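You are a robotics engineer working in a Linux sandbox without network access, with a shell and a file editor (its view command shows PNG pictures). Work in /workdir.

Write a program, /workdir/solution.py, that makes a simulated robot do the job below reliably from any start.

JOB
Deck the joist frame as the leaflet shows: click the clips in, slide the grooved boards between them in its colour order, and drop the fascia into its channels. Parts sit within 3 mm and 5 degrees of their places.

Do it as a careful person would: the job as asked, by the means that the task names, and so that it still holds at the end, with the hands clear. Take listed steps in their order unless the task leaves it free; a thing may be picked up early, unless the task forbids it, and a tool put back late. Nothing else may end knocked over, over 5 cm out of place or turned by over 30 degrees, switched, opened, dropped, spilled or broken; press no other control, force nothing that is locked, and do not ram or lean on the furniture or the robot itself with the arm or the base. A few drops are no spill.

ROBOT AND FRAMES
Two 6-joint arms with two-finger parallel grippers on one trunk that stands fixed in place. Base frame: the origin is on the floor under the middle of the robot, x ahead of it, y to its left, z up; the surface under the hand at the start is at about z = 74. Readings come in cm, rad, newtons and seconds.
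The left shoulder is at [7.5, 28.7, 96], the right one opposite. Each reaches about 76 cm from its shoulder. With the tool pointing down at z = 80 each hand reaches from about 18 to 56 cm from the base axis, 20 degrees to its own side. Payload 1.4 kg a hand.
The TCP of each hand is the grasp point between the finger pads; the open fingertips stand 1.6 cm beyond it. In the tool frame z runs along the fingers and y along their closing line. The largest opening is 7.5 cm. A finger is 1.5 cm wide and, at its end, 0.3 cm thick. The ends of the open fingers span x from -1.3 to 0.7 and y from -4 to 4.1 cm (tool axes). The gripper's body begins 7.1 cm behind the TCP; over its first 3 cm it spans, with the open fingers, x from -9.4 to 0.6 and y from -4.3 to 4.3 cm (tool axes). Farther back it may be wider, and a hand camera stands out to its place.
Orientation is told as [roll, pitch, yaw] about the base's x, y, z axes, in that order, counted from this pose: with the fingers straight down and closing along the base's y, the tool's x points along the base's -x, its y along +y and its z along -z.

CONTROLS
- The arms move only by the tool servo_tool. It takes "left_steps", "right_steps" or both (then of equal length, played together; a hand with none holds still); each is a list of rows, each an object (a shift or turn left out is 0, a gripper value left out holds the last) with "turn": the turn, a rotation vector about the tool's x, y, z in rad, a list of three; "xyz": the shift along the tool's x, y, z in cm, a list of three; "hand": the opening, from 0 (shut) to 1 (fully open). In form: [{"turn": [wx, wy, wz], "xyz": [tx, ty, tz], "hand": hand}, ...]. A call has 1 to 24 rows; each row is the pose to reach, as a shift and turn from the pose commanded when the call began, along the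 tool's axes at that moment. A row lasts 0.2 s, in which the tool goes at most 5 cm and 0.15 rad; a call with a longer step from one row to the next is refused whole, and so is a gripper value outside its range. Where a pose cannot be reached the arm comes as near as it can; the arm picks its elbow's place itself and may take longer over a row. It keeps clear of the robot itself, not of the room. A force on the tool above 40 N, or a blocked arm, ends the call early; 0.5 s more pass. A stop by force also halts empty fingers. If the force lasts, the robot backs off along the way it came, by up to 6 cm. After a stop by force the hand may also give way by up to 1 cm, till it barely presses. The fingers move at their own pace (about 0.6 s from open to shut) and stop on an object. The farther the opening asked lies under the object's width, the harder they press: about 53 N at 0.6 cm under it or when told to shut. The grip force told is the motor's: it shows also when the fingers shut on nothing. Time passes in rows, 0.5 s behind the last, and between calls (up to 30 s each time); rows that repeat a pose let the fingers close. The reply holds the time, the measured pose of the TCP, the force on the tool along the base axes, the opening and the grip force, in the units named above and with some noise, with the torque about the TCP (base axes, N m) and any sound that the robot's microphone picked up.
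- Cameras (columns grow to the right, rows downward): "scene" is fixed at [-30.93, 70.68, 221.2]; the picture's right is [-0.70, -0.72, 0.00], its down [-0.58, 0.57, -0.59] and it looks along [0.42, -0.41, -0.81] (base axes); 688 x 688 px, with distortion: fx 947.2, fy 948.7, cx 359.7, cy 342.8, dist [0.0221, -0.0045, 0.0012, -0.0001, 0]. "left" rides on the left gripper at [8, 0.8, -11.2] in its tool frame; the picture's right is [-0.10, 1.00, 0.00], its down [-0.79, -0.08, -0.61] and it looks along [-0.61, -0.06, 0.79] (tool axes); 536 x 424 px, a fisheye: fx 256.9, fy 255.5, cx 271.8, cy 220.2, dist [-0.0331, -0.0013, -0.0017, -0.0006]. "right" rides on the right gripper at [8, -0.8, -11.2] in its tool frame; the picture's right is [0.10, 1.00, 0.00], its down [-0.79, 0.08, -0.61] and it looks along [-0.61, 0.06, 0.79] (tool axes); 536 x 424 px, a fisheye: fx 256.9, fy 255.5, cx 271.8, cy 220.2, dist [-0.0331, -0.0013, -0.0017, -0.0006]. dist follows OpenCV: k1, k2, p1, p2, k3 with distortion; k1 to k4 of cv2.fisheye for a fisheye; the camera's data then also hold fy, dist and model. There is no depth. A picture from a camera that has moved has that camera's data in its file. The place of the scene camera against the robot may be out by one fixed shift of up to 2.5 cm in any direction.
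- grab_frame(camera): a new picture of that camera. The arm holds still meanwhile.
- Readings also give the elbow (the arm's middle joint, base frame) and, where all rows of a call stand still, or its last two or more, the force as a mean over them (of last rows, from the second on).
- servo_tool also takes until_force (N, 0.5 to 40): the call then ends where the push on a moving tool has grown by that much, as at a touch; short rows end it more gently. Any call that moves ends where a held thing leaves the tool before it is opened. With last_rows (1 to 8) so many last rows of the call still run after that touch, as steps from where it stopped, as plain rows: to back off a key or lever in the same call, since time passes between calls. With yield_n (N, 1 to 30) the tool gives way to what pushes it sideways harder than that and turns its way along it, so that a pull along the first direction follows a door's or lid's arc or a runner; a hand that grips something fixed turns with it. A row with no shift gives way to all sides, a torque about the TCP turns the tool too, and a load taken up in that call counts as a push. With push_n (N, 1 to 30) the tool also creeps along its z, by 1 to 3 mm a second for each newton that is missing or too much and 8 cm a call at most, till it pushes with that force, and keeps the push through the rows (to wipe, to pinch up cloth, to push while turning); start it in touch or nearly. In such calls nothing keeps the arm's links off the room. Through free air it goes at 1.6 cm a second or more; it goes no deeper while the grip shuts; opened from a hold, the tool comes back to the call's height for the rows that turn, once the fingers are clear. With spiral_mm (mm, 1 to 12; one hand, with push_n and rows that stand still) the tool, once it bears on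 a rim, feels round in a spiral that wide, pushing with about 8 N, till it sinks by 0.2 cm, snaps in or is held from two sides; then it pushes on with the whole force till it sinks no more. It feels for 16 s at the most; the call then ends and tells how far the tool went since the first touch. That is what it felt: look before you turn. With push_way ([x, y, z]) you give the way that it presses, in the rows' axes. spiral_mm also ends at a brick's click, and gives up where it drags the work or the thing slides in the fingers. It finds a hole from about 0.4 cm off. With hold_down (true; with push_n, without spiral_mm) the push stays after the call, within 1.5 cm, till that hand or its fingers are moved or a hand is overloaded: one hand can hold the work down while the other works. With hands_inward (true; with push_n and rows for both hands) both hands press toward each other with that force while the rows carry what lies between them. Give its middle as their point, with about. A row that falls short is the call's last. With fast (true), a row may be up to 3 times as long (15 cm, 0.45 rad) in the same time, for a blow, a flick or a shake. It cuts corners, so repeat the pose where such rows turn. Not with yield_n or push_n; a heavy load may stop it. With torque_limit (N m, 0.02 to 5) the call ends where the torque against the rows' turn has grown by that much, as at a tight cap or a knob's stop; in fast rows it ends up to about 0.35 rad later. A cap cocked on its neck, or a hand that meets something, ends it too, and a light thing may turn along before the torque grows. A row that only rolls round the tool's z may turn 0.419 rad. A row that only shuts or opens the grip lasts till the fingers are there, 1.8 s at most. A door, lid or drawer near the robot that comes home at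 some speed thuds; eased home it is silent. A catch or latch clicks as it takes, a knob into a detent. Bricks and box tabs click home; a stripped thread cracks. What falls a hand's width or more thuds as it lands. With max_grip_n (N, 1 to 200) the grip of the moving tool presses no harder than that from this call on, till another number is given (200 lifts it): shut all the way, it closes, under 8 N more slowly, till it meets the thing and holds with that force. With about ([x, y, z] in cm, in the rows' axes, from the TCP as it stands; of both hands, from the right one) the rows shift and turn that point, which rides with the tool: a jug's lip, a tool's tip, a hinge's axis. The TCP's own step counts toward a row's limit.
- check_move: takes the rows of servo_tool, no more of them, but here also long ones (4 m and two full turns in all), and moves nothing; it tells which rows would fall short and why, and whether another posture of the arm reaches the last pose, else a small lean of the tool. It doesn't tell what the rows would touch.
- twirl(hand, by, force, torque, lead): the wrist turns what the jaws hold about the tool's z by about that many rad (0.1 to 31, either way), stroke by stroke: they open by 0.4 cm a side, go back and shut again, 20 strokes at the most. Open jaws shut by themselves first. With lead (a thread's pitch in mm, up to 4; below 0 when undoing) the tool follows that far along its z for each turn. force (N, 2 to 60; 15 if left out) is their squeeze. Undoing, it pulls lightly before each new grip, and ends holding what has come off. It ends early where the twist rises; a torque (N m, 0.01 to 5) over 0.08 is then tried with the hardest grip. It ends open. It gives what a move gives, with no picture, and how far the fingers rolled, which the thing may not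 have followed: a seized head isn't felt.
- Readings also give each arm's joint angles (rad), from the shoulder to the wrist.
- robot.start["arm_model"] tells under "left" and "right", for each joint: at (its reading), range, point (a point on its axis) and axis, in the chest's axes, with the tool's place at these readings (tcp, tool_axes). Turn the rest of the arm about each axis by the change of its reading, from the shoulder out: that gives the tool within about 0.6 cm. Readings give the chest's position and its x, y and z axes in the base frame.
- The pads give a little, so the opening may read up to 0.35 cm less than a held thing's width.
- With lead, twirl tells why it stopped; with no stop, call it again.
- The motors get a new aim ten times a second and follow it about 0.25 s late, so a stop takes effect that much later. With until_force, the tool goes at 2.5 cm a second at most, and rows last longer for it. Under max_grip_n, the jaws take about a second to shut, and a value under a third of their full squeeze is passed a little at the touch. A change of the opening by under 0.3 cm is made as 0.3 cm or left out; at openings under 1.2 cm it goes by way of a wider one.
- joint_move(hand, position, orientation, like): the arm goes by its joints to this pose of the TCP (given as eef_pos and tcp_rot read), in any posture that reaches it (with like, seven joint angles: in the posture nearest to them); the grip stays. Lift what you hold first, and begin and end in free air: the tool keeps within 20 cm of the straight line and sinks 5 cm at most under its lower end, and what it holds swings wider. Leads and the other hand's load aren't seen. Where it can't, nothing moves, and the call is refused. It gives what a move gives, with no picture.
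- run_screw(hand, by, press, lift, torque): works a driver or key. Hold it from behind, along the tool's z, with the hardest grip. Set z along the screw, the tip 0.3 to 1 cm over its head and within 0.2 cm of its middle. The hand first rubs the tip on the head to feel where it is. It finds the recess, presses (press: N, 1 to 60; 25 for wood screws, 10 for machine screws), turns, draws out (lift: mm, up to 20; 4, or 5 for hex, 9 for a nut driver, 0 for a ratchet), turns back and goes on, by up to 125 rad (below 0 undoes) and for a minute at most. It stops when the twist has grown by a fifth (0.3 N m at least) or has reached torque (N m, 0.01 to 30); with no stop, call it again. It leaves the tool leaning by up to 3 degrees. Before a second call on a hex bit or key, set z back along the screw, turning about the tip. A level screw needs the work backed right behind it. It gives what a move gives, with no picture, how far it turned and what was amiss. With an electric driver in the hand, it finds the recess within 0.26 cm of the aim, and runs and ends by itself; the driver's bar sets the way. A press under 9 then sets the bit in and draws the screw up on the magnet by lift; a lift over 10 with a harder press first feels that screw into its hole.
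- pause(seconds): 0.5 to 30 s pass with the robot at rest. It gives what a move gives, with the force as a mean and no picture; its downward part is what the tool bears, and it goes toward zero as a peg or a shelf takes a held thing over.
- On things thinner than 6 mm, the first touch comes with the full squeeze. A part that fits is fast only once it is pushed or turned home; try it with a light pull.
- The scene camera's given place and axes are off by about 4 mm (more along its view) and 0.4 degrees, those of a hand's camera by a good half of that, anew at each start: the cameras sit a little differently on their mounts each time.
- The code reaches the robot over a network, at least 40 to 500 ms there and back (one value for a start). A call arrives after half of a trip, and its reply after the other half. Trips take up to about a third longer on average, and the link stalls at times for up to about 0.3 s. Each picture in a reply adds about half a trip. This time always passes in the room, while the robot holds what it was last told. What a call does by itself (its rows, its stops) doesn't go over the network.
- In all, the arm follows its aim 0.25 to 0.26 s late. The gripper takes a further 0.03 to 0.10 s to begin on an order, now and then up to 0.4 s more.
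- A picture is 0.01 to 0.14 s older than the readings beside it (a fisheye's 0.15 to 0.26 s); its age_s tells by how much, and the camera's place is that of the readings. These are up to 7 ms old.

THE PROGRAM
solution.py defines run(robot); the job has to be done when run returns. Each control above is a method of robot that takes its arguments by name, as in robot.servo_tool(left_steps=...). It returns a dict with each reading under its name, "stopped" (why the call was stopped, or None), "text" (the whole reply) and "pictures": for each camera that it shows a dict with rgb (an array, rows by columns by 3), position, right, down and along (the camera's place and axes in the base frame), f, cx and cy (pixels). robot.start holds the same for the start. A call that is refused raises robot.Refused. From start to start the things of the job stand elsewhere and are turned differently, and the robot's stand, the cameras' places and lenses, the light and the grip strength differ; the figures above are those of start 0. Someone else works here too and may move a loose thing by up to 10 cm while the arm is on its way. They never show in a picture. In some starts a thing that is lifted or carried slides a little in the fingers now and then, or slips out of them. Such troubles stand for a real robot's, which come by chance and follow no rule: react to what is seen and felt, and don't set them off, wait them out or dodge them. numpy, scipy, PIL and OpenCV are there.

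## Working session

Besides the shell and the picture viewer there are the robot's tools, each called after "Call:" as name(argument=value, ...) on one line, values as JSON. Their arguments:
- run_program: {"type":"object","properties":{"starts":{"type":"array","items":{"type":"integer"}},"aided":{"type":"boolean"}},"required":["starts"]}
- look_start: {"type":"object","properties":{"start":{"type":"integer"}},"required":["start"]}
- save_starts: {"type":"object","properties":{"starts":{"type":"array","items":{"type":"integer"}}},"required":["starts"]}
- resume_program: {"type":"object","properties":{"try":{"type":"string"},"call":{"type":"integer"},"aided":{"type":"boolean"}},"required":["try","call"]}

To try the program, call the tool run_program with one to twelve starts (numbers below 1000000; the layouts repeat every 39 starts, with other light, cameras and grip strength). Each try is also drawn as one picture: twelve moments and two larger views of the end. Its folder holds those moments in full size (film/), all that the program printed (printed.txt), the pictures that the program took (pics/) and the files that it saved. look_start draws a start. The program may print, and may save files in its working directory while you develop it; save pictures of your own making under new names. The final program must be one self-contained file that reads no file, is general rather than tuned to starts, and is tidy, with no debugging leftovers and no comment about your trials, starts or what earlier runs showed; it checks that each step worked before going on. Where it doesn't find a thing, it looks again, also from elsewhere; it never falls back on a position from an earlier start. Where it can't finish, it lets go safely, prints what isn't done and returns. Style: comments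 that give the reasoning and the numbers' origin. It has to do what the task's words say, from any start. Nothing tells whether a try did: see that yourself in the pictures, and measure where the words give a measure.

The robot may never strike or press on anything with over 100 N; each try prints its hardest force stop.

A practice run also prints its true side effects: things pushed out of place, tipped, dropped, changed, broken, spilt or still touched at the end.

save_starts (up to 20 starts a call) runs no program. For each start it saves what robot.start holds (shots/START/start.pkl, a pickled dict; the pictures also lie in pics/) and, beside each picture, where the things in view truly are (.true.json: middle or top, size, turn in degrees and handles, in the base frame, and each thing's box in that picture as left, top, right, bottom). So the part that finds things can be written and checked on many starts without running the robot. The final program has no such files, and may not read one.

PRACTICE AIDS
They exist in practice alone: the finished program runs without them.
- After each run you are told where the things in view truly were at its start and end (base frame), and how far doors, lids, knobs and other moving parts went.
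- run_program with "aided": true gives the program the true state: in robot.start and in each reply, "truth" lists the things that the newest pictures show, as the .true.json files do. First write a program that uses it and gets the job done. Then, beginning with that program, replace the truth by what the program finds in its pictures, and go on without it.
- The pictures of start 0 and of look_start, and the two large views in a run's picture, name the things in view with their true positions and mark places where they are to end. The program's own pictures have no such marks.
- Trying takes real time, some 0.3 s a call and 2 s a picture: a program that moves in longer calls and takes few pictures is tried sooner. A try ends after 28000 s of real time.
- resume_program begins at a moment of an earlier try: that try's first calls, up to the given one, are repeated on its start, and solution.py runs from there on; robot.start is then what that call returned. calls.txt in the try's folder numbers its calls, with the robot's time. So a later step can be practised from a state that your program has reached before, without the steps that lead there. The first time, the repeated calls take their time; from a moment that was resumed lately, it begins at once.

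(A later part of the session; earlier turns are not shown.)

```bash
cd /workdir && cat src/70_porter.py src/80_fascia.py
```

```text
# ---------------------------------------------------------------------------
# Picking up and setting down the long parts
# ---------------------------------------------------------------------------

# The table round the frame, less 3 cm at its edges, and the strip before the frame that the boards are fed along.
BENCH = ((-25.5, 12.5), (-46, 37), (-FRAME_HEIGHT, 0))
FEED_STRIP = ((-25, -10), (-9.2, 9.2), (-FRAME_HEIGHT, 5))
SPOTS = [shift(x, y, -FRAME_HEIGHT) @ spin(yaw=yaw)
         for x in range(-24, 12, 3) for y in range(-42, 37, 3) for yaw in range(0, 180, 30)]
DRAG_GAP = 2.0


def grasp(behind, depth, lean):
    """Tool pose in a long thing's axes: across its width, with the fingertips this deep under its top."""
    return tool_at((-behind, 0, -depth), lean) @ inv(FINGERTIP)


class Porter:
    """Brings a board or the fascia into a hand that can also do what comes next with it.

    `grasps` are (cost, tool pose in the thing's axes); a way is a hand and the index of a grasp.
    """

    def __init__(self, room, thing, grasps):
        self.room, self.thing, self.grasps = room, thing, grasps
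        self.gap = thing.size[1] + 1.3
        self.barred = []  # (hand, tool pose) that the arm fell short of
        self.all_ways = [(hand, k) for hand in room.hands for k in range(len(grasps))]
        self.hand = self.held = self.origin = self.watcher = None

    def ways(self, places, among=None, flips=(0, 180), but=()):
        """The ways that can hold the thing in all these places and lift it off the first: {way: (cost, flip)}."""
        found = {}
        for hand, k in self.all_ways if among is None else among:
            cost, tool = self.grasps[k]
            for flip in flips:
                tools = [place @ spin(yaw=flip) @ tool for place in places]
                tools.append(shift(z=4) @ tools[0])
                if any(other is hand and norm((T - tools[0])[:3, 3]) < 3 and norm(rotvec(inv(T) @ tools[0])) < 0.3
                       for other, T in self.barred):
                    continue
                strain = 0
                for T in tools:
                    strain += hand.strain(T) / len(tools)
                    if strain == np.inf:
                        break
                else:
                    spare = min(self.room.clearance(hand, T, self.gap, (self.thing, *but)) for T in tools)
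                    if spare > 0.4 and (but or self.room.in_sight(hand, shift(z=3) @ tools[0], self.thing, places[0]) > 0.6):
                        found[hand, k] = min(found.get((hand, k), (np.inf,)), (cost + strain + 3 * max(0, 2 - spare), flip))
        return found

    def room_round(self, spot, keep_clear=()):
        """How far the thing, lying there, is from all else; 0 if it is off the table."""
        room = self.room
        outline = apply(spot, self.thing.shape().points) * (1, 1, 0) + (0, 0, TABLE + 1)
        if distance_to_box(outline, room.frame, BENCH).max() > 0:
            return 0
        return min(distance_to_box(outline, T, box).min() for T, box in room.obstacles(self.thing) + [(room.frame, box) for box in keep_clear])

    def relocate(self, onward, keep_clear=()):
        """Move the thing to a spot nearby with 2.5 cm of room all round, from which one of the `onward` ways can take it with ease."""
        thing, options = self.thing, []
        here = self.ways([thing.T])
        spots = [self.room.frame @ shift(z=thing.size[2]) @ spot for spot in SPOTS] if here else []

        def effort(spot):  # the way there, and how near the table's front edge it would come if it fell over
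            brink = apply(inv(self.room.frame) @ spot, corners(thing.box))[:, 0].min() - BENCH[0][0]
            return 0.15 * norm((spot - thing.T)[:2, 3]) + 0.4 * max(0, thing.size[2] - 1 - brink)

        for extra, spot in sorted(((effort(spot), spot) for spot in spots), key=lambda pair: pair[0]):
            if len(options) > 400 or (options and extra > min(option[0] for option in options) - 1):
                break
            if self.room_round(spot, keep_clear) < 2.5:
                continue
            after = [cost + onward[way][0] - min(onward.values())[0] for way, (cost, _) in self.ways([spot], onward).items()]
            for way, (cost, flip) in self.ways([spot], here).items() if after else ():
                turn = norm(rotvec(inv(thing.T) @ spot @ spin(yaw=flip - here[way][1])))
                options.append((extra + turn + min(after) + cost + here[way][0] - min(here.values())[0], way, spot @ spin(yaw=flip)))
        if not options:
            return self.drag()
        _, way, spot = min(options, key=lambda option: option[0])
        print('RELOCATE', self.thing.name, way[0].side, way[1], _, show(inv(self.room.frame) @ spot))  #DBG
        self.pick(way, here[way][1])
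        self.put(spot)

    def drawing_cost(self, hand, T):
        spare = self.room.clearance(hand, T, DRAG_GAP, [self.thing])
        return hand.strain(T) + max(0, 2 - spare) if spare > 0.3 else np.inf

    def drag(self):
        """Where the fingers cannot get astride a board, their tips draw it out by its top."""
        room, thing, options = self.room, self.thing, []
        tools = [(hand, tool_at(thing.T[:3, 3], lean, yaw) @ inv(POINT))
                 for hand in room.hands for lean in (30, 15, 0, -15, -25) for yaw in (-60, -30, 0, 30, 60)]

        cost = self.drawing_cost
        tools = [(cost(hand, T) + cost(hand, shift(z=3) @ T), hand, T) for hand, T in tools if thing.size == BOARD]
        tools = [tool for tool in tools if tool[0] < np.inf]
        for length, angle in itertools.product((4, 6, 9) if tools else (), np.radians(range(0, 360, 30))):
            way = length * np.array([np.cos(angle), np.sin(angle), 0])
            rooms = [self.room_round(pose(part * way) @ thing.T) for part in (0, 0.25, 0.5, 0.75, 1)]
            if rooms[-1] > 1.5 and min(rooms) > min(rooms[0], 1) - 0.1:
                after = min(self.ways([pose(way) @ thing.T]).values(), default=(np.inf,))[0]
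                options += [(after + 0.15 * length + first + cost(hand, pose(way) @ T), hand, T, way) for first, hand, T in tools]
        total, hand, tool, way = min(options, key=lambda option: option[0], default=(np.inf, None, None, None))
        if total == np.inf:
            raise Setback(f'no hand can move the {thing.name} to a better place')
        print('DRAG', hand.side, total, show(tool @ pose(R=DOWN)), way)  #DBG
        self.draw(hand, inv(thing.T) @ tool, [pose(way) @ thing.T])
        thing.T = None

    def draw(self, hand, tool, places):
        """Press on the thing's top with the tool in this pose on it, and lead it through these places."""
        room, thing = self.room, self.thing
        room.travel(hand, shift(z=3) @ thing.T @ tool, DRAG_GAP)
        room.sight(hand, thing)
        hand.settle(shift(z=1) @ thing.T @ tool, 0.3, 2, 0.3)
        # A command 1.2 cm too deep presses with 3 to 7 N, several times the thing's weight.
        hand.slide(((thing.T @ tool - hand.pose)[2, 3] - 1.2) * UP, pace=0.8)
        touch = inv(thing.T) @ hand.pose
        hand.follow([hand.as_read(place @ inv(thing.T) @ hand.as_true(hand.aim)) for place in places], pace=0.8)
        hand.slide((places[-1] @ touch - hand.pose)[:3, 3] * (1, 1, 0), pace=0.8)
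        hand.slide(6 * UP, pace=1.5)
        thing.T = places[-1]

    def fetch(self, onward):
        """Pick the thing up in one of the `onward` ways, if need be after moving it; gives that way's flip."""
        for _ in range(3):
            self.room.find(self.thing)
            here = self.ways([self.thing.T], onward)
            if here:
                way = min(here, key=lambda way: here[way][0] + onward[way][0])
                print('FETCH', self.thing.name, way[0].side, way[1], here[way], onward[way])  #DBG
                self.pick(way, here[way][1])
                return onward[way][1]
            self.relocate(onward)
        raise Setback(f'the {self.thing.name} lies out of reach')

    def pick(self, way, flip):
        room, thing = self.room, self.thing
        hand, tool = way[0], self.grasps[way[1]][1]
        thing.T = thing.T @ spin(yaw=flip)
        astride = -(tool @ FINGERTIP)[2, 3]
        room.travel(hand, hand.drawn_in(shift(z=astride + 4) @ thing.T @ tool), self.gap)
        room.sight(hand, thing)
        # Line up 1 cm over its top, then come down astride it.
        for _ in range(2):
            hand.settle(shift(z=astride + 1) @ thing.T @ tool, 0.15, above=0.4)
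            room.sight(hand, thing)
            if norm((thing.T @ tool - hand.pose)[:2, 3]) < 0.3:
                break
        hand.settle(thing.T @ tool, 0.3, 2, 0.25)
        if norm((thing.T @ tool - hand.pose)[:3, 3]) > 0.9:
            if hand.told('out of reach'):
                self.barred.append((hand, thing.T @ tool))
            hand.slide(5 * UP, pace=1.5)
            raise Setback(f'the fingers do not get astride the {thing.name}')
        held = inv(hand.pose) @ thing.T
        print('  grasp off', show(inv(held) @ inv(tool)))  #DBG
        hand.grip(0)
        self.hand, self.held, self.origin = hand, between_pads(held), thing.T
        thing.T = None
        if abs(hand.gap - thing.size[1]) > 0.6:
            self.let_go()
            raise Setback(f'the fingers missed the {thing.name}')
        hand.load, hand.cargo = thing.size[1], apply(self.held, corners(thing.box))
        hand.slide(3 * UP, pace=1.2, rest=0)

    def tool(self, place):
        """Where the tool is when the held thing is at this place."""
        return place @ inv(self.held)

    def place(self):
        return self.hand.pose @ self.held

    def shifted(self, x=0.0, y=0.0, z=0.0):
        """The hand's command, shifted along the frame's axes."""
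        return pose(self.room.frame[:3, :3] @ (x, y, z)) @ self.hand.aim

    def post_watcher(self, places):
        self.watcher = Watcher(self.room, self.hand, self.thing)
        self.watcher.choose_post(places, [self.tool(place) for place in places], self.gap)
        self.watcher.take_post(self.place())

    def watch(self, slacks=(NARROW, WIDE), lane=None):
        """Have the watcher measure the held thing; that also takes up the hand's error and any slide in the fingers."""
        T = self.watcher.measure(self.place(), slacks, lane)
        if T is None:
            raise Setback(f'the {self.thing.name} does not show in the fingers')
        self.held = inv(self.hand.pose) @ T

    def spare(self, tool):
        """How far the hand and its load are from all else with the tool in this pose."""
        room, thing = self.room, self.thing
        underside = apply(tool @ self.held @ shift(z=-thing.size[2]), thing.shape().points)
        return min(room.clearance(self.hand, tool, self.gap), *(distance_to_box(underside, T, box).min() for T, box in room.obstacles(thing)))

    def carry(self, place, watched=False):
        """Bring the held thing here slowly and as low as it can go, so that it would not fall far if it slipped.

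        Its far end may be 2 cm from where the readings put it, so it passes all else by 3.5 cm where it can.
        """
        room, hand = self.room, self.hand
        target = hand.drawn_in(self.tool(place))
        hang = self.tool(place)[2, 3] - place[2, 3] + self.thing.size[2]
        ends = [(T, self.spare(T)) for T in (hand.pose, target)]

        def free(T):
            return self.spare(T) > min(3.5, *(spare - 0.2 + 0.4 * norm((T - end)[:3, 3]) for end, spare in ends))

        for height in TABLE + hang + np.array([3, 6, 8.5, 10.5]):
            way = [hand.pose, *room.way(hand, target, height)]
            if all(free(between(a, b, part)) for a, b in zip(way, way[1:]) for part in np.arange(1, 13) / 12):
                break
        print('CARRY', self.thing.name, round(height - TABLE - hang, 1))  #DBG
        (room.go if watched else room.travel)(hand, target, height=height, pace=2.2)

    def put(self, spot):
        self.carry(shift(z=3) @ spot)
        self.hand.settle(self.tool(shift(z=1) @ spot), 0.4, 2, 0.3)
        # The arm hangs back by half a centimetre; a command 0.8 cm too deep sets the thing down with about 1 N.
        self.hand.slide((spot[2, 3] - (self.hand.pose @ self.held)[2, 3] - 0.8) * UP, pace=0.6)
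        print('  put', show(inv(spot) @ self.hand.pose @ self.held))  #DBG
        self.thing.rest_at(self.hand.pose @ self.held)
        self.let_go()

    def let_go(self):
        self.hand.grip(self.gap)
        self.hand.slide(5 * UP, pace=1.5)

    def unload(self):
        """After a setback: put what is still in the hand back where it came from."""
        if self.hand and self.hand.load:
            self.put(self.origin)


# ---------------------------------------------------------------------------
# Fascia
# ---------------------------------------------------------------------------

# At home it stands on the table, with 1.7 mm of play across and 2.4 mm along it.
FASCIA_X = -9.4
# Held by its top 2 cm, it gets 1.7 cm into the channels before the far finger would meet the boards.
FASCIA_GRASPS = [(abs(lean - 15) / 10 + behind / 3, grasp(behind, 2.0, lean)) for behind in (0, 3) for lean in range(0, 50, 5)]
FOOT = shift(z=-7.5)  # amid its underside
RELEASE = -2.7


class Facer:
    """Lowers the fascia into its channels and lets it drop the last 2 cm."""

    def __init__(self, room):
        self.room, self.fascia, self.flip = room, room.fascia, 0
        self.porter = Porter(room, room.fascia, FASCIA_GRASPS)

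    def place(self, x=0.0, y=0.0, foot=-FRAME_HEIGHT):
        """The fascia this far from home, with its foot at this height."""
        return self.room.frame @ shift(FASCIA_X + x, y, foot) @ spin(yaw=90 + self.flip) @ inv(FOOT)

    def fitting_ways(self):
        """The grasp may end up 2 cm off the middle, either way, and the arm must not be stretched even then."""
        self.flip = 0
        return self.porter.ways([self.place(foot=RELEASE), self.place(-1, 2, 3), self.place(-1, -2, 3)], but=['frame'])

    def misses(self, T, place):
        """How far the fascia's lower corners at T, right then left, are from those at `place`, along the frame's axes."""
        ends = [(s * self.fascia.size[0] / 2, 0, 0) for s in ((1, -1) if self.flip else (-1, 1))]
        miss = (apply(T @ FOOT, ends) - apply(place @ FOOT, ends)) @ self.room.frame[:3, :3]
        print('  fascia', show(inv(self.room.frame) @ T @ FOOT @ spin(yaw=-90 - self.flip)), 'miss', miss.ravel())  #DBG
        return miss

    def near(self, place, within):
        return np.all(np.abs(self.misses(self.porter.place(), place)) < within)

    def foot(self):
        return (inv(self.room.frame) @ self.porter.place() @ FOOT)[:3, 3] - (FASCIA_X, 0, 0)

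    def clear_strip(self):
        """The boards are fed in from the front, where the fascia may be standing."""
        self.room.find(self.fascia)
        if distance_to_box(apply(self.fascia.T, self.fascia.shape().points), self.room.frame, FEED_STRIP).min() < 2:
            try:
                self.porter.relocate(self.fitting_ways(), [FEED_STRIP])
            finally:
                self.porter.unload()

    def line_up(self, y):
        """Bring the foot between the rails' top and the channels', 3 mm before its place; tells whether it got there.

        The arm swallows 7 mm of any turn from going up to going down, so the last steps all go down.
        """
        porter, hand, high = self.porter, self.porter.hand, self.place(-0.4, y, 2.0)
        for _ in range(3):
            hand.settle(porter.tool(high), 0.15, 2, 0.6, 0.006, porter.held @ FOOT)
            porter.watch()
            if self.near(self.place(-0.4, y, self.foot()[2]), (0.2, 0.25, 0.15)):
                break
        for foot in (0.7, -0.3, -0.3):
            hand.follow([porter.shifted(*((-0.3, y, foot) - self.foot()))], pace=0.5)
            porter.watch()
            if self.foot()[2] < -0.05:
                break
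        return self.near(self.place(-0.3, y, -0.5), (0.3, 0.3, 0.55))

    def enter(self):
        """Lean it lightly on the rails' ends, which guide it one way, and rock it the other while it sinks."""
        porter, hand, aim_off = self.porter, self.porter.hand, 0
        for _ in range(6):
            if self.line_up(aim_off):
                x, y, z = -self.foot() + (0.5, aim_off, CHANNEL_TOP - 1.1)
                hand.send([porter.shifted(x * min(1, row / 3), y + 0.55 * np.sin(max(0, row - 4) * np.pi / 4), z * row / 24)
                           for row in range(1, 25)])
                hand.follow([porter.shifted(-0.2, 0, max(RELEASE - self.foot()[2], -1))], pace=0.4)
                porter.watch()
                # A corner on a channel's rim would be 1.7 cm too high, one before a channel 2 cm too near.
                if self.near(self.place(foot=RELEASE), (0.9, 0.7, 1.0)):
                    return
                right, left = self.misses(porter.place(), self.place())[:, 2]
                if abs(right - left) > 1:  # the end that stays up has overshot its channel
                    aim_off += 0.28 * np.sign(right - left)
            hand.follow([porter.shifted(-0.3, 0, 0.6), porter.shifted(-0.5, 0, 3.0 - self.foot()[2])], pace=1)
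            porter.watch()
        raise Setback('the fascia does not enter its channels')

    def drop_in(self):
        room, porter = self.room, self.porter
        room.review()
        self.flip = porter.fetch(self.fitting_ways())
        hand, hover = porter.hand, self.place(-1.5, 0, 4)
        # It would hide the frame from the watcher, so it waits on the worker's side until that has had its look.
        lows = [[self.place(-x, y, foot) for y in (-24 * hand.mirror, 0)] for foot in (-2, 1) for x in (6, 9, 12)]
        lows = [way for way in lows if all(hand.strain(T) < 1.5 and porter.spare(T) > 3.4 for T in map(porter.tool, way))]
        wait, *onward = lows[0] if lows else [self.place(-1.5, -24 * hand.mirror, 5.5)]
        porter.carry(wait)
        porter.post_watcher([hover, self.place(foot=RELEASE)])
        for place in onward + [hover]:
            porter.carry(place, watched=True)
        porter.watch([FIRST])
        self.enter()
        room.loose.remove(self.fascia)
        hand.grip(self.fascia.size[1] + 0.8)
        hand.slide(3 * UP, pace=1.5)

    def fit(self):
        """If one end drops first it can jam aslant; a push on the higher end frees it."""
        room, porter, watching = self.room, self.porter, self.fascia in self.room.loose
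        if watching:
            self.drop_in()
        for _ in range(3):
            if not watching:
                room.withdraw()
                porter.watcher.take_post(self.place())
            T = porter.watcher.measure(self.place(), [(0.1, 0.1, 0.2, 0.5, 0.5, 0.3), (0.1, 0.1, 1.2, 0.5, 3, 0.3)])
            if T is None:
                raise Setback('the fascia does not show in its channels')
            proud = self.misses(T, self.place())[:, 2]
            if proud.max() < 0.2 and np.ptp(proud) < 0.4:
                return
            print('! tamp fascia', proud)  #DBG
            room.tamp(np.array([FASCIA_X - 0.2, 9 * np.sign(proud[1] - proud[0]), self.fascia.height - TABLE - FRAME_HEIGHT + proud.max()]), 8)
            watching = False
        raise Setback('the fascia is not home')
```

```bash
cd /workdir && cat src/75_boards.py src/65_watch.py
```

```text
# ---------------------------------------------------------------------------
# Boards
# ---------------------------------------------------------------------------

LANES = (6.4, 0.0, -6.4)
NOSE = shift(BOARD[0] / 2, 0, -BOARD[2])  # amid the lower edge of a board's leading end
# Where a board's nose is (frame x): before the near joist, before the far one, safely on that, and at its clips' wings.
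NOSE_NEAR, NOSE_FAR, NOSE_LEDGE, NOSE_FED = -7.3, 2.0, 3.35, 3.7
GRASPED = 15.5  # held this far behind its nose, it gets there while the fingers are still short of the other boards
BOARD_GRASPS = [(abs(lean - 22) / 10, grasp(GRASPED - BOARD[0] / 2, 2.0, lean)) for lean in range(0, 50, 5)]
# Nearer its middle a board is easier to get at, but it must then be put down and taken anew.
SPARE_GRASPS = [(2, grasp(behind, 2.0, lean)) for behind in (3.5, 0) for lean in (0, 15, 30, 45)]
NEAR_WINGS = -JOIST_X - 1.3
# Forward and sideways, row by row. The arm gives about 1 cm for 3 N, so a nose that is held up bears
# on the clips lightly enough to slide while it is swept twice across the 6 mm in which they catch it.
WRIGGLE = [(0.05 * row, 0.8 * np.sin(row * np.pi / 4)) for row in range(1, 17)] + [(1.2, 0), (1.6, 0), (1.7, 0)]
PUSH_GAP = 3.4  # both fingers bear on the board's end, between its grooves


def pushing(lean):
    """Tool pose, from the top edge of a board's tail, at which the fingers touch it with their tips 1.7 cm deep."""
    tool = tool_at((0, 0, -1.7), lean) @ inv(FINGERTIP)
    knuckle, root = apply(tool, FINGER_OUTLINES[1][0][1:] * np.array([1, 0, 1]))
    return shift(-max(knuckle[0], np.interp(0, (knuckle[2], root[2]), (knuckle[0], root[0])))) @ tool


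class Decker:
    """Feeds a board into its lane and pushes it against the back stop."""

    def __init__(self, room, board, lane):
        self.room, self.board, self.lane = room, board, lane
        self.porter = Porter(room, board, BOARD_GRASPS + SPARE_GRASPS)

    def place(self, nose, above=0.0, rise=0.0):
        """The board with its nose here, rising towards it by this angle."""
        return self.room.frame @ shift(nose, self.lane, above) @ spin(pitch=-rise) @ inv(NOSE)

    def pusher(self, lean, short, above=0.0):
        """Tool pose that touches the tail of the board while that is this far short of home."""
        return self.place(STOP_X - BOARD[0] - short, above) @ shift(BOARD[0] / 2) @ pushing(lean)

    def pushing_leans(self, hand):
        """What each lean costs. At 40 degrees the fingers' front edges stand upright; with less they press down on the tail."""
        costs, fed = {}, STOP_X - NOSE_FED
        for lean in range(0, 50, 5):
            poses = [self.pusher(lean, fed + 2, 4), self.pusher(lean, fed + 1), self.pusher(lean, -1.5)]
            if all(hand.reaches(T, 0.7) and self.room.clearance(hand, T, PUSH_GAP, ['frame']) > 0.8 for T in poses):
                costs[lean] = hand.strain(poses[-1]) + abs(lean - 35) / 10
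        return costs

    def feeding_ways(self):
        """The ways to feed the board in, each with the cost of pushing it home with the same hand."""
        pushes = {hand: min(self.pushing_leans(hand).values(), default=np.inf) for hand in self.room.hands}
        among = [(hand, k) for hand in self.room.hands for k in range(len(BOARD_GRASPS)) if pushes[hand] < np.inf]
        ways = self.porter.ways([self.place(NOSE_NEAR), self.place(NOSE_FED)], among, (0,), ['frame'])
        fed = {way: self.place(NOSE_FED + 1, 3) @ BOARD_GRASPS[way[1]][1] for way in ways}
        return {way: (cost + pushes[way[0]], flip) for way, (cost, flip) in ways.items() if way[0].reaches(fed[way], 0.7)}

    def nose(self, back=0.0):
        """The held board's nose, or a point this far back from it: along the lane, off its middle and over the joists."""
        T = inv(self.room.frame @ shift(y=self.lane)) @ self.porter.place() @ NOSE @ shift(-back)
        if not back: print('  nose', show(T))  #DBG
        return T[:3, 3]

    def pivoted(self, T, R):
        """A command turned by R (frame axes) about the lane's middle on the near joist."""
        pivot = self.room.frame @ shift(-JOIST_X - 1, self.lane)
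        return pivot @ R @ inv(pivot) @ T

    def line_up(self):
        porter, hand = self.porter, self.porter.hand
        for _ in range(3):
            hand.settle(porter.tool(self.place(NOSE_NEAR, 0.6)), 0.15, 2, 0.15, 0.012, porter.held @ NOSE)
            porter.watch()
            if np.all(np.abs(self.nose() - (NOSE_NEAR, 0, 0.6)) < (0.3, 0.2, 0.25)):
                break

    def advance(self, nose):
        """Slide on to here, 3 cm at a time; tells whether it went. It slides so lightly that a hand that lags is held up."""
        for _ in range(4):
            start = self.nose()[0]
            step = min(nose - start, 3)
            if step < 0.8:
                break
            self.porter.hand.follow([self.porter.shifted(step)], pace=1)
            if self.nose()[0] - start < step / 2 - 0.4:
                return False
        return True

    def enter_near(self, aim_off):
        """The joist stands 6 mm proud of the clips: up to their wings, down onto that ledge, and wriggle in."""
        porter, hand = self.porter, self.porter.hand
        touch, down = NEAR_WINGS + 0.15 - self.nose()[0], self.nose()[2] + 0.6
        hand.follow([porter.shifted(touch), porter.shifted(touch, 0, -down)], pace=0.6)
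        porter.watch()
        if not -0.5 < self.nose()[2] < 0.7:  # it has missed the ledge, or hangs on the wings
            return False
        # The wings pass 2 mm over the grooves' lower lips, so the nose must bear on the ledge. It is turned down
        # for that, since a tail that is pressed under the joist's level would lever the clips out.
        nose, tail = (self.nose(back)[2] for back in (0, GRASPED))
        dip = np.degrees(np.clip((nose - tail) / GRASPED, 0, 0.04)) + 0.5
        middle = porter.place() @ NOSE @ shift(-GRASPED)
        start = shift(z=-np.clip(1.5 * tail, -0.4, 0.7)) @ middle @ spin(pitch=dip) @ inv(middle) @ hand.aim
        aside = aim_off - self.nose()[1]
        hand.send([start] * 2 + [pose(self.room.frame[:3, :3] @ (x, y + aside, 0)) @ start for x, y in WRIGGLE])
        return self.nose()[0] > NEAR_WINGS + 1.1 and self.advance(NOSE_FAR)

    def steer(self, rise):
        """Turn the board along its lane, rising by this angle; tells whether it is between the near clips at all."""
        porter, hand = self.porter, self.porter.hand
        for _ in range(3):
            porter.watch(lane=self.lane)
            # Higher, it rides on top of the wings; further back, it has slid in the fingers instead.
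            if self.nose()[2] > 1.2 or self.nose()[0] < NOSE_FAR - 4.5:
                return False
            miss = pose(R=(spin(pitch=-rise) @ inv(porter.place()) @ self.room.frame)[:3, :3])
            print('  miss', show(miss))  #DBG
            if norm(rotvec(miss)[1:]) < 0.015:
                break
            hand.follow([self.pivoted(hand.aim, miss)], pace=0.3)
        return True

    def reach_ledge(self):
        """Bring the nose over the far joist's edge, raised by half of the angle at which the near clips would bind."""
        if not self.steer(1.8):
            return False
        for _ in range(2):
            if self.nose()[0] < NOSE_LEDGE:
                self.porter.hand.follow([self.porter.shifted(NOSE_FED + 0.3 - self.nose()[0])], pace=0.6)
                self.porter.watch(lane=self.lane)
        if self.nose()[0] < NOSE_LEDGE: print('! ledge missed', self.nose())  #DBG
        return True

    def thread(self, aim_off):
        """One go at getting the nose through the near clips and onto the far joist; tells whether it worked."""
        porter, hand = self.porter, self.porter.hand
        self.line_up()
        outside, through = porter.shifted(-0.5), False
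        try:
            through = self.enter_near(aim_off) and self.reach_ledge() and 'pop' not in hand.sounds
        finally:
            # Straight back first: lifted in its lane, the board would lever the clips out.
            # A pull bends the wrist and raises the nose until it binds, so that is turned down beforehand.
            if hand.load and not through:
                print('! back out', self.board.name, self.nose())  #DBG
                back = porter.shifted(self.room.frame[:3, 0] @ (outside - hand.aim)[:3, 3] - 0.5) @ inv(hand.aim)
                dipped = self.pivoted(hand.aim, spin(pitch=2 * (self.nose()[0] > -JOIST_X)))
                hand.follow([dipped, back @ dipped, outside], pace=1)
        if 'pop' in hand.sounds:
            raise Setback('a clip has come unclicked')
        return through

    def release(self):
        """A hand that trails its command would jump on opening and swing the board, so the command first comes back to it."""
        porter, hand = self.porter, self.porter.hand
        self.room.laid[self.lane] = STOP_X - self.nose()[0]
        hand.slide((hand.reading - hand.aim)[:3, 3] * (0.5, 0.7, 0), pace=1, rest=0)
        hand.grip(BOARD[1] + 0.6)
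        hand.follow([porter.shifted(-2, 0, 4.5 + (hand.reading - hand.aim)[2, 3])], gap=porter.gap, pace=1.5)

    def feed(self):
        room, porter = self.room, self.porter
        porter.fetch(self.feeding_ways())
        hand, hover = porter.hand, self.place(NOSE_NEAR - 2, 3)
        porter.carry(hover)
        view = hand.look()
        view.blocks = [(inv(hand.mount) @ porter.held, [grown(self.board.box, 0.5)])]
        room.sight_frame(hand, view)
        porter.post_watcher([hover, self.place(NOSE_FED)])
        porter.watch([FIRST])
        # The watcher may be 3 mm out along its line of sight, and is so each time; after a miss, aim off by that.
        if not any(self.thread(aim_off) for aim_off in (0, 0.35, -0.35, 0, 0.6, -0.6, 0)):
            raise Setback(f'the {self.board.name} does not go between the clips')
        room.loose.remove(self.board)
        self.release()

    def sight_laid(self):
        """Measure the board in its lane: notes how far it is from home, and gives its pose."""
        room = self.room
        slacks = [(0.4, 0.06, 0.06, 0.2, 0.2, 0.3), (2, 0.1, 0.1, 1, 1, 1.5)]
        T = self.porter.watcher.measure(self.place(STOP_X - room.laid[self.lane]), slacks, self.lane)
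        if T is None:
            raise Setback(f'the {self.board.name} does not show in its lane')
        print('  laid', show(inv(room.frame @ shift(y=self.lane)) @ T @ NOSE))  #DBG
        room.laid[self.lane] = STOP_X - (inv(room.frame) @ T @ NOSE)[0, 3]
        return T

    def guide_in(self, lying):
        """Take a caught board anew, by the very end of its tail, and wriggle its nose between the far clips."""
        porter, hand = self.porter, self.porter.hand
        tool = porter.tool(lying @ shift(-0.6))
        hand.move(shift(z=3.5) @ tool, gap=porter.gap)
        hand.settle(tool, 0.15, 3, 0.25)
        hand.grip(0)
        if abs(hand.gap - BOARD[1]) > 0.6:
            return porter.let_go()
        porter.held = inv(hand.pose) @ lying
        try:
            if self.nose()[0] < NOSE_LEDGE:
                self.reach_ledge()
            self.steer(0)
            touch = NOSE_FED - self.nose()[0]
            hand.send([porter.shifted(touch + x, 0.7 * y) for x, y in WRIGGLE])
        finally:
            self.release()

    def push_home(self):
        """Let go, the board lies flat and turns freely, so the far clips' tapered fins can centre its nose."""
        room, porter, hand = self.room, self.porter, self.porter.hand
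        leans = self.pushing_leans(hand)
        tool = functools.partial(self.pusher, min(leans, key=leans.get, default=35))

        def short():
            return (inv(room.frame) @ (tool(0) - hand.pose))[0, 3]

        entered, pushes, caught = STOP_X - JOIST_X, 0, False  # how short of home it is once its nose is past the tapers
        for _ in range(8):
            room.go(hand, tool(room.laid[self.lane] + 2, 4), PUSH_GAP, height=0)
            lying = self.sight_laid()
            astray = abs((inv(room.frame) @ lying @ NOSE)[1, 3] - self.lane)
            # Wood against wood, the watcher may be 4 mm out; a board that looks that near after two pushes is home as well.
            if pushes and room.laid[self.lane] < (HOME if pushes == 1 else 0.55):
                room.laid[self.lane] = 0
                return
            if pushes or caught: print('! push again', room.laid[self.lane])  #DBG
            # The fins' tips catch a nose that is 3 mm off the middle.
            if room.laid[self.lane] > entered + 0.7 and (caught or astray > 0.22):
                print('! guide in', room.laid[self.lane], astray)  #DBG
                self.guide_in(lying)
                caught = False
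                continue
            hand.settle(tool(room.laid[self.lane] + 1.0), 0.3, 2, 0.3)
            caught = room.laid[self.lane] > entered
            if caught:
                hand.follow([porter.shifted(short() - room.laid[self.lane] + 2.5, 0, 0.15)], pace=0.35)
                caught = short() > entered
            if not caught:
                # A command 1.5 cm beyond the stop presses with about 4 N; a second push is twice as hard.
                hand.slide((tool(-3 if pushes else -1.5) - hand.pose)[:3, 3], pace=0.8)
                pushes += 1
            room.laid[self.lane] = np.clip(short(), 0, room.laid[self.lane])
            hand.move(tool(room.laid[self.lane] + 1.0), pace=3, rest=0)
        raise Setback(f'the {self.board.name} stops short of the back stop')

    def reclick(self):
        """A pop tells that one of the lane's clips has let go, but not which; a push does the others no harm."""
        room, hand = self.room, self.porter.hand
        if hand and 'pop' in hand.sounds:
            for x, y in SLOTS:
                if abs(y - self.lane) < BOARD[1]:
                    # The fingertips are nearly as wide as the gap between two boards, so they keep to its open side.
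                    aside = sum(0.15 * np.sign(y - lane) for lane in room.laid if abs(y - lane) < BOARD[1])
                    room.tamp(np.array([x, y + aside, CLIP_TOP + 0.1]), 22)
            hand.sounds.clear()

    def lay(self):
        self.reclick()
        if self.lane not in self.room.laid:
            self.room.review()
            Facer(self.room).clear_strip()
            self.feed()
        else:
            self.room.withdraw()
            self.porter.watcher.take_post()
        self.push_home()
        self.reclick()


# ---------------------------------------------------------------------------
# One hand watches the other's work
# ---------------------------------------------------------------------------

WATCH_GAP = 1.5  # nearly shut, the watcher's fingers hide least
# Tool poses from which to watch: frame x, distance to the work's side, height over the frame, lean, turn to the work.
POSTS = list(itertools.product(range(-22, 3, 4), (15, 19, 23), (13, 17, 21), (20, 35), (0, 20, 40, 60)))
# How far a held thing may be from where the readings put it (cm and degrees): after a short move, after a
# long one or a slide in the fingers, and when it has just been brought from elsewhere.
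NARROW, WIDE, FIRST = (0.15, 0.2, 0.2, 0.5, 1, 0.7), (0.5, 0.5, 0.6, 1, 2.5, 1.5), (1.0, 1.0, 0.6, 1.5, 2.5, 1.5)


class Watcher:
    """The idle hand's camera. The working hand's own is blind to the far end of a long part, and cannot tell
    where it is to a millimetre; part and frame in one picture from the side do.
    """

    def __init__(self, room, worker, thing):
        self.room, self.worker, self.hand, self.thing = room, worker, room.other(worker), thing
        self.post = None

    def blocks(self, camera, tool, gap, lane=None):
        return [(inv(camera) @ tool, hand_boxes(gap)),
                (inv(camera) @ self.room.frame, self.room.fittings(lane) + FRAME_SOLIDS)]

    def choose_post(self, places, tools, gap):
        """Find the post with the best sight of the thing at these places, well clear of the worker at these tool poses."""
        room, hand, thing = self.room, self.hand, self.thing
        view = hand.view(hand.first_picture, WATCH_GAP)
        side = (inv(room.frame) @ places[0])[1, 3]
        rated = []
        for x, y, z, lean, yaw in POSTS:
            T = room.frame @ tool_at((x, side - hand.mirror * y, z), lean, hand.mirror * yaw)
            camera, merit = T @ hand.mount, np.inf
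            if not view.sees(view.project(apply(inv(camera), [place[:3, 3] for place in places]))).any():
                continue
            view.blocks = []
            frame = room.frame_edges(camera).outline(view, inv(camera) @ room.frame)[2].sum()
            for place, tool in zip(places, tools):
                view.blocks = self.blocks(camera, tool, gap)
                before = inv(camera) @ place
                seen = view.shows(apply(before, box_outline(thing, before).points)).mean()
                ends = view.shows(apply(before, corners(thing.box))).reshape(2, 4).any(1).mean()
                # Accuracy goes with what is in sight, both ends above all, and with nearness; a flat view blurs the top.
                way = (camera - place)[:3, 3]
                merit = min(merit, seen * ends * np.sqrt(frame) * min(way[2] / norm(way), 0.7) / norm(way))
            rated.append((merit, T))
        for merit, T in sorted(rated, key=lambda post: -post[0]):
            own = np.vstack([apply(T, corners(box)) for box in hand_boxes(WATCH_GAP)])
            apart = min(min(distance_to_box(own, tool, box).min() for box in hand_boxes(gap)) for tool in tools)
            apart = min([apart] + [distance_to_box(apply(tool, corners(box)), T, mine).min()
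                                   for tool in tools for box in hand_boxes(gap) for mine in hand_boxes(WATCH_GAP)])
            if apart > 4 and hand.strain(T) < 1.5 and room.clearance(hand, T, WATCH_GAP) > 2.5:
                print(f'POST {merit:.3f} apart {apart:.1f}', (inv(room.frame) @ T)[:3, 3] - (0, side, 0), 'lean', round(np.degrees(np.arccos(-T[2, 2]))), 'yaw', round(heading(T @ pose(R=DOWN))))  #DBG
                self.post = T
                return
        raise Setback(f'the {hand.side} hand finds no place to watch from')

    def take_post(self, load=None):
        """Go to the post and fix its pose by the frame, once: the work will hide most of that. `load` is the thing's pose."""
        room, hand = self.room, self.hand
        room.go(hand, self.post, WATCH_GAP)
        view = hand.look()
        view.blocks = self.blocks(hand.camera, self.worker.pose, self.worker.gap)[:1]
        if load is not None:
            view.blocks.append((inv(hand.camera) @ load, [grown(self.thing.box, 0.8)]))
        if not room.sight_frame(hand, view):
            raise Setback('the frame does not show')

    def measure(self, guess, slacks, lane=None):
        """The thing's pose, or None if it is not about there."""
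        room, hand, thing = self.room, self.hand, self.thing
        view = hand.look()
        view.blocks, fits = self.blocks(hand.camera, self.worker.pose, self.worker.gap, lane), []
        for slack in slacks:
            fits.append(track(view, thing, inv(hand.camera) @ guess, slack))
            print(f'   watch {fits[-1].share:.2f}/{fits[-1].count} off {show(inv(guess) @ hand.camera @ fits[-1].T)}')  #DBG
        # Each wider slack has to explain the picture clearly better.
        fit = fits[np.argmax([fit.hits() * 0.93 ** k for k, fit in enumerate(fits)])]
        LOG[-1].update(held=fit.T, size=thing.size, blocks=view.blocks, camera=hand.camera, guess=guess, slack=slack, frame=room.frame, fittings=room.fittings(), name=thing.name)  #DBG
        return hand.camera @ fit.T if fit.share > 0.6 and fit.count > 30 else None
```

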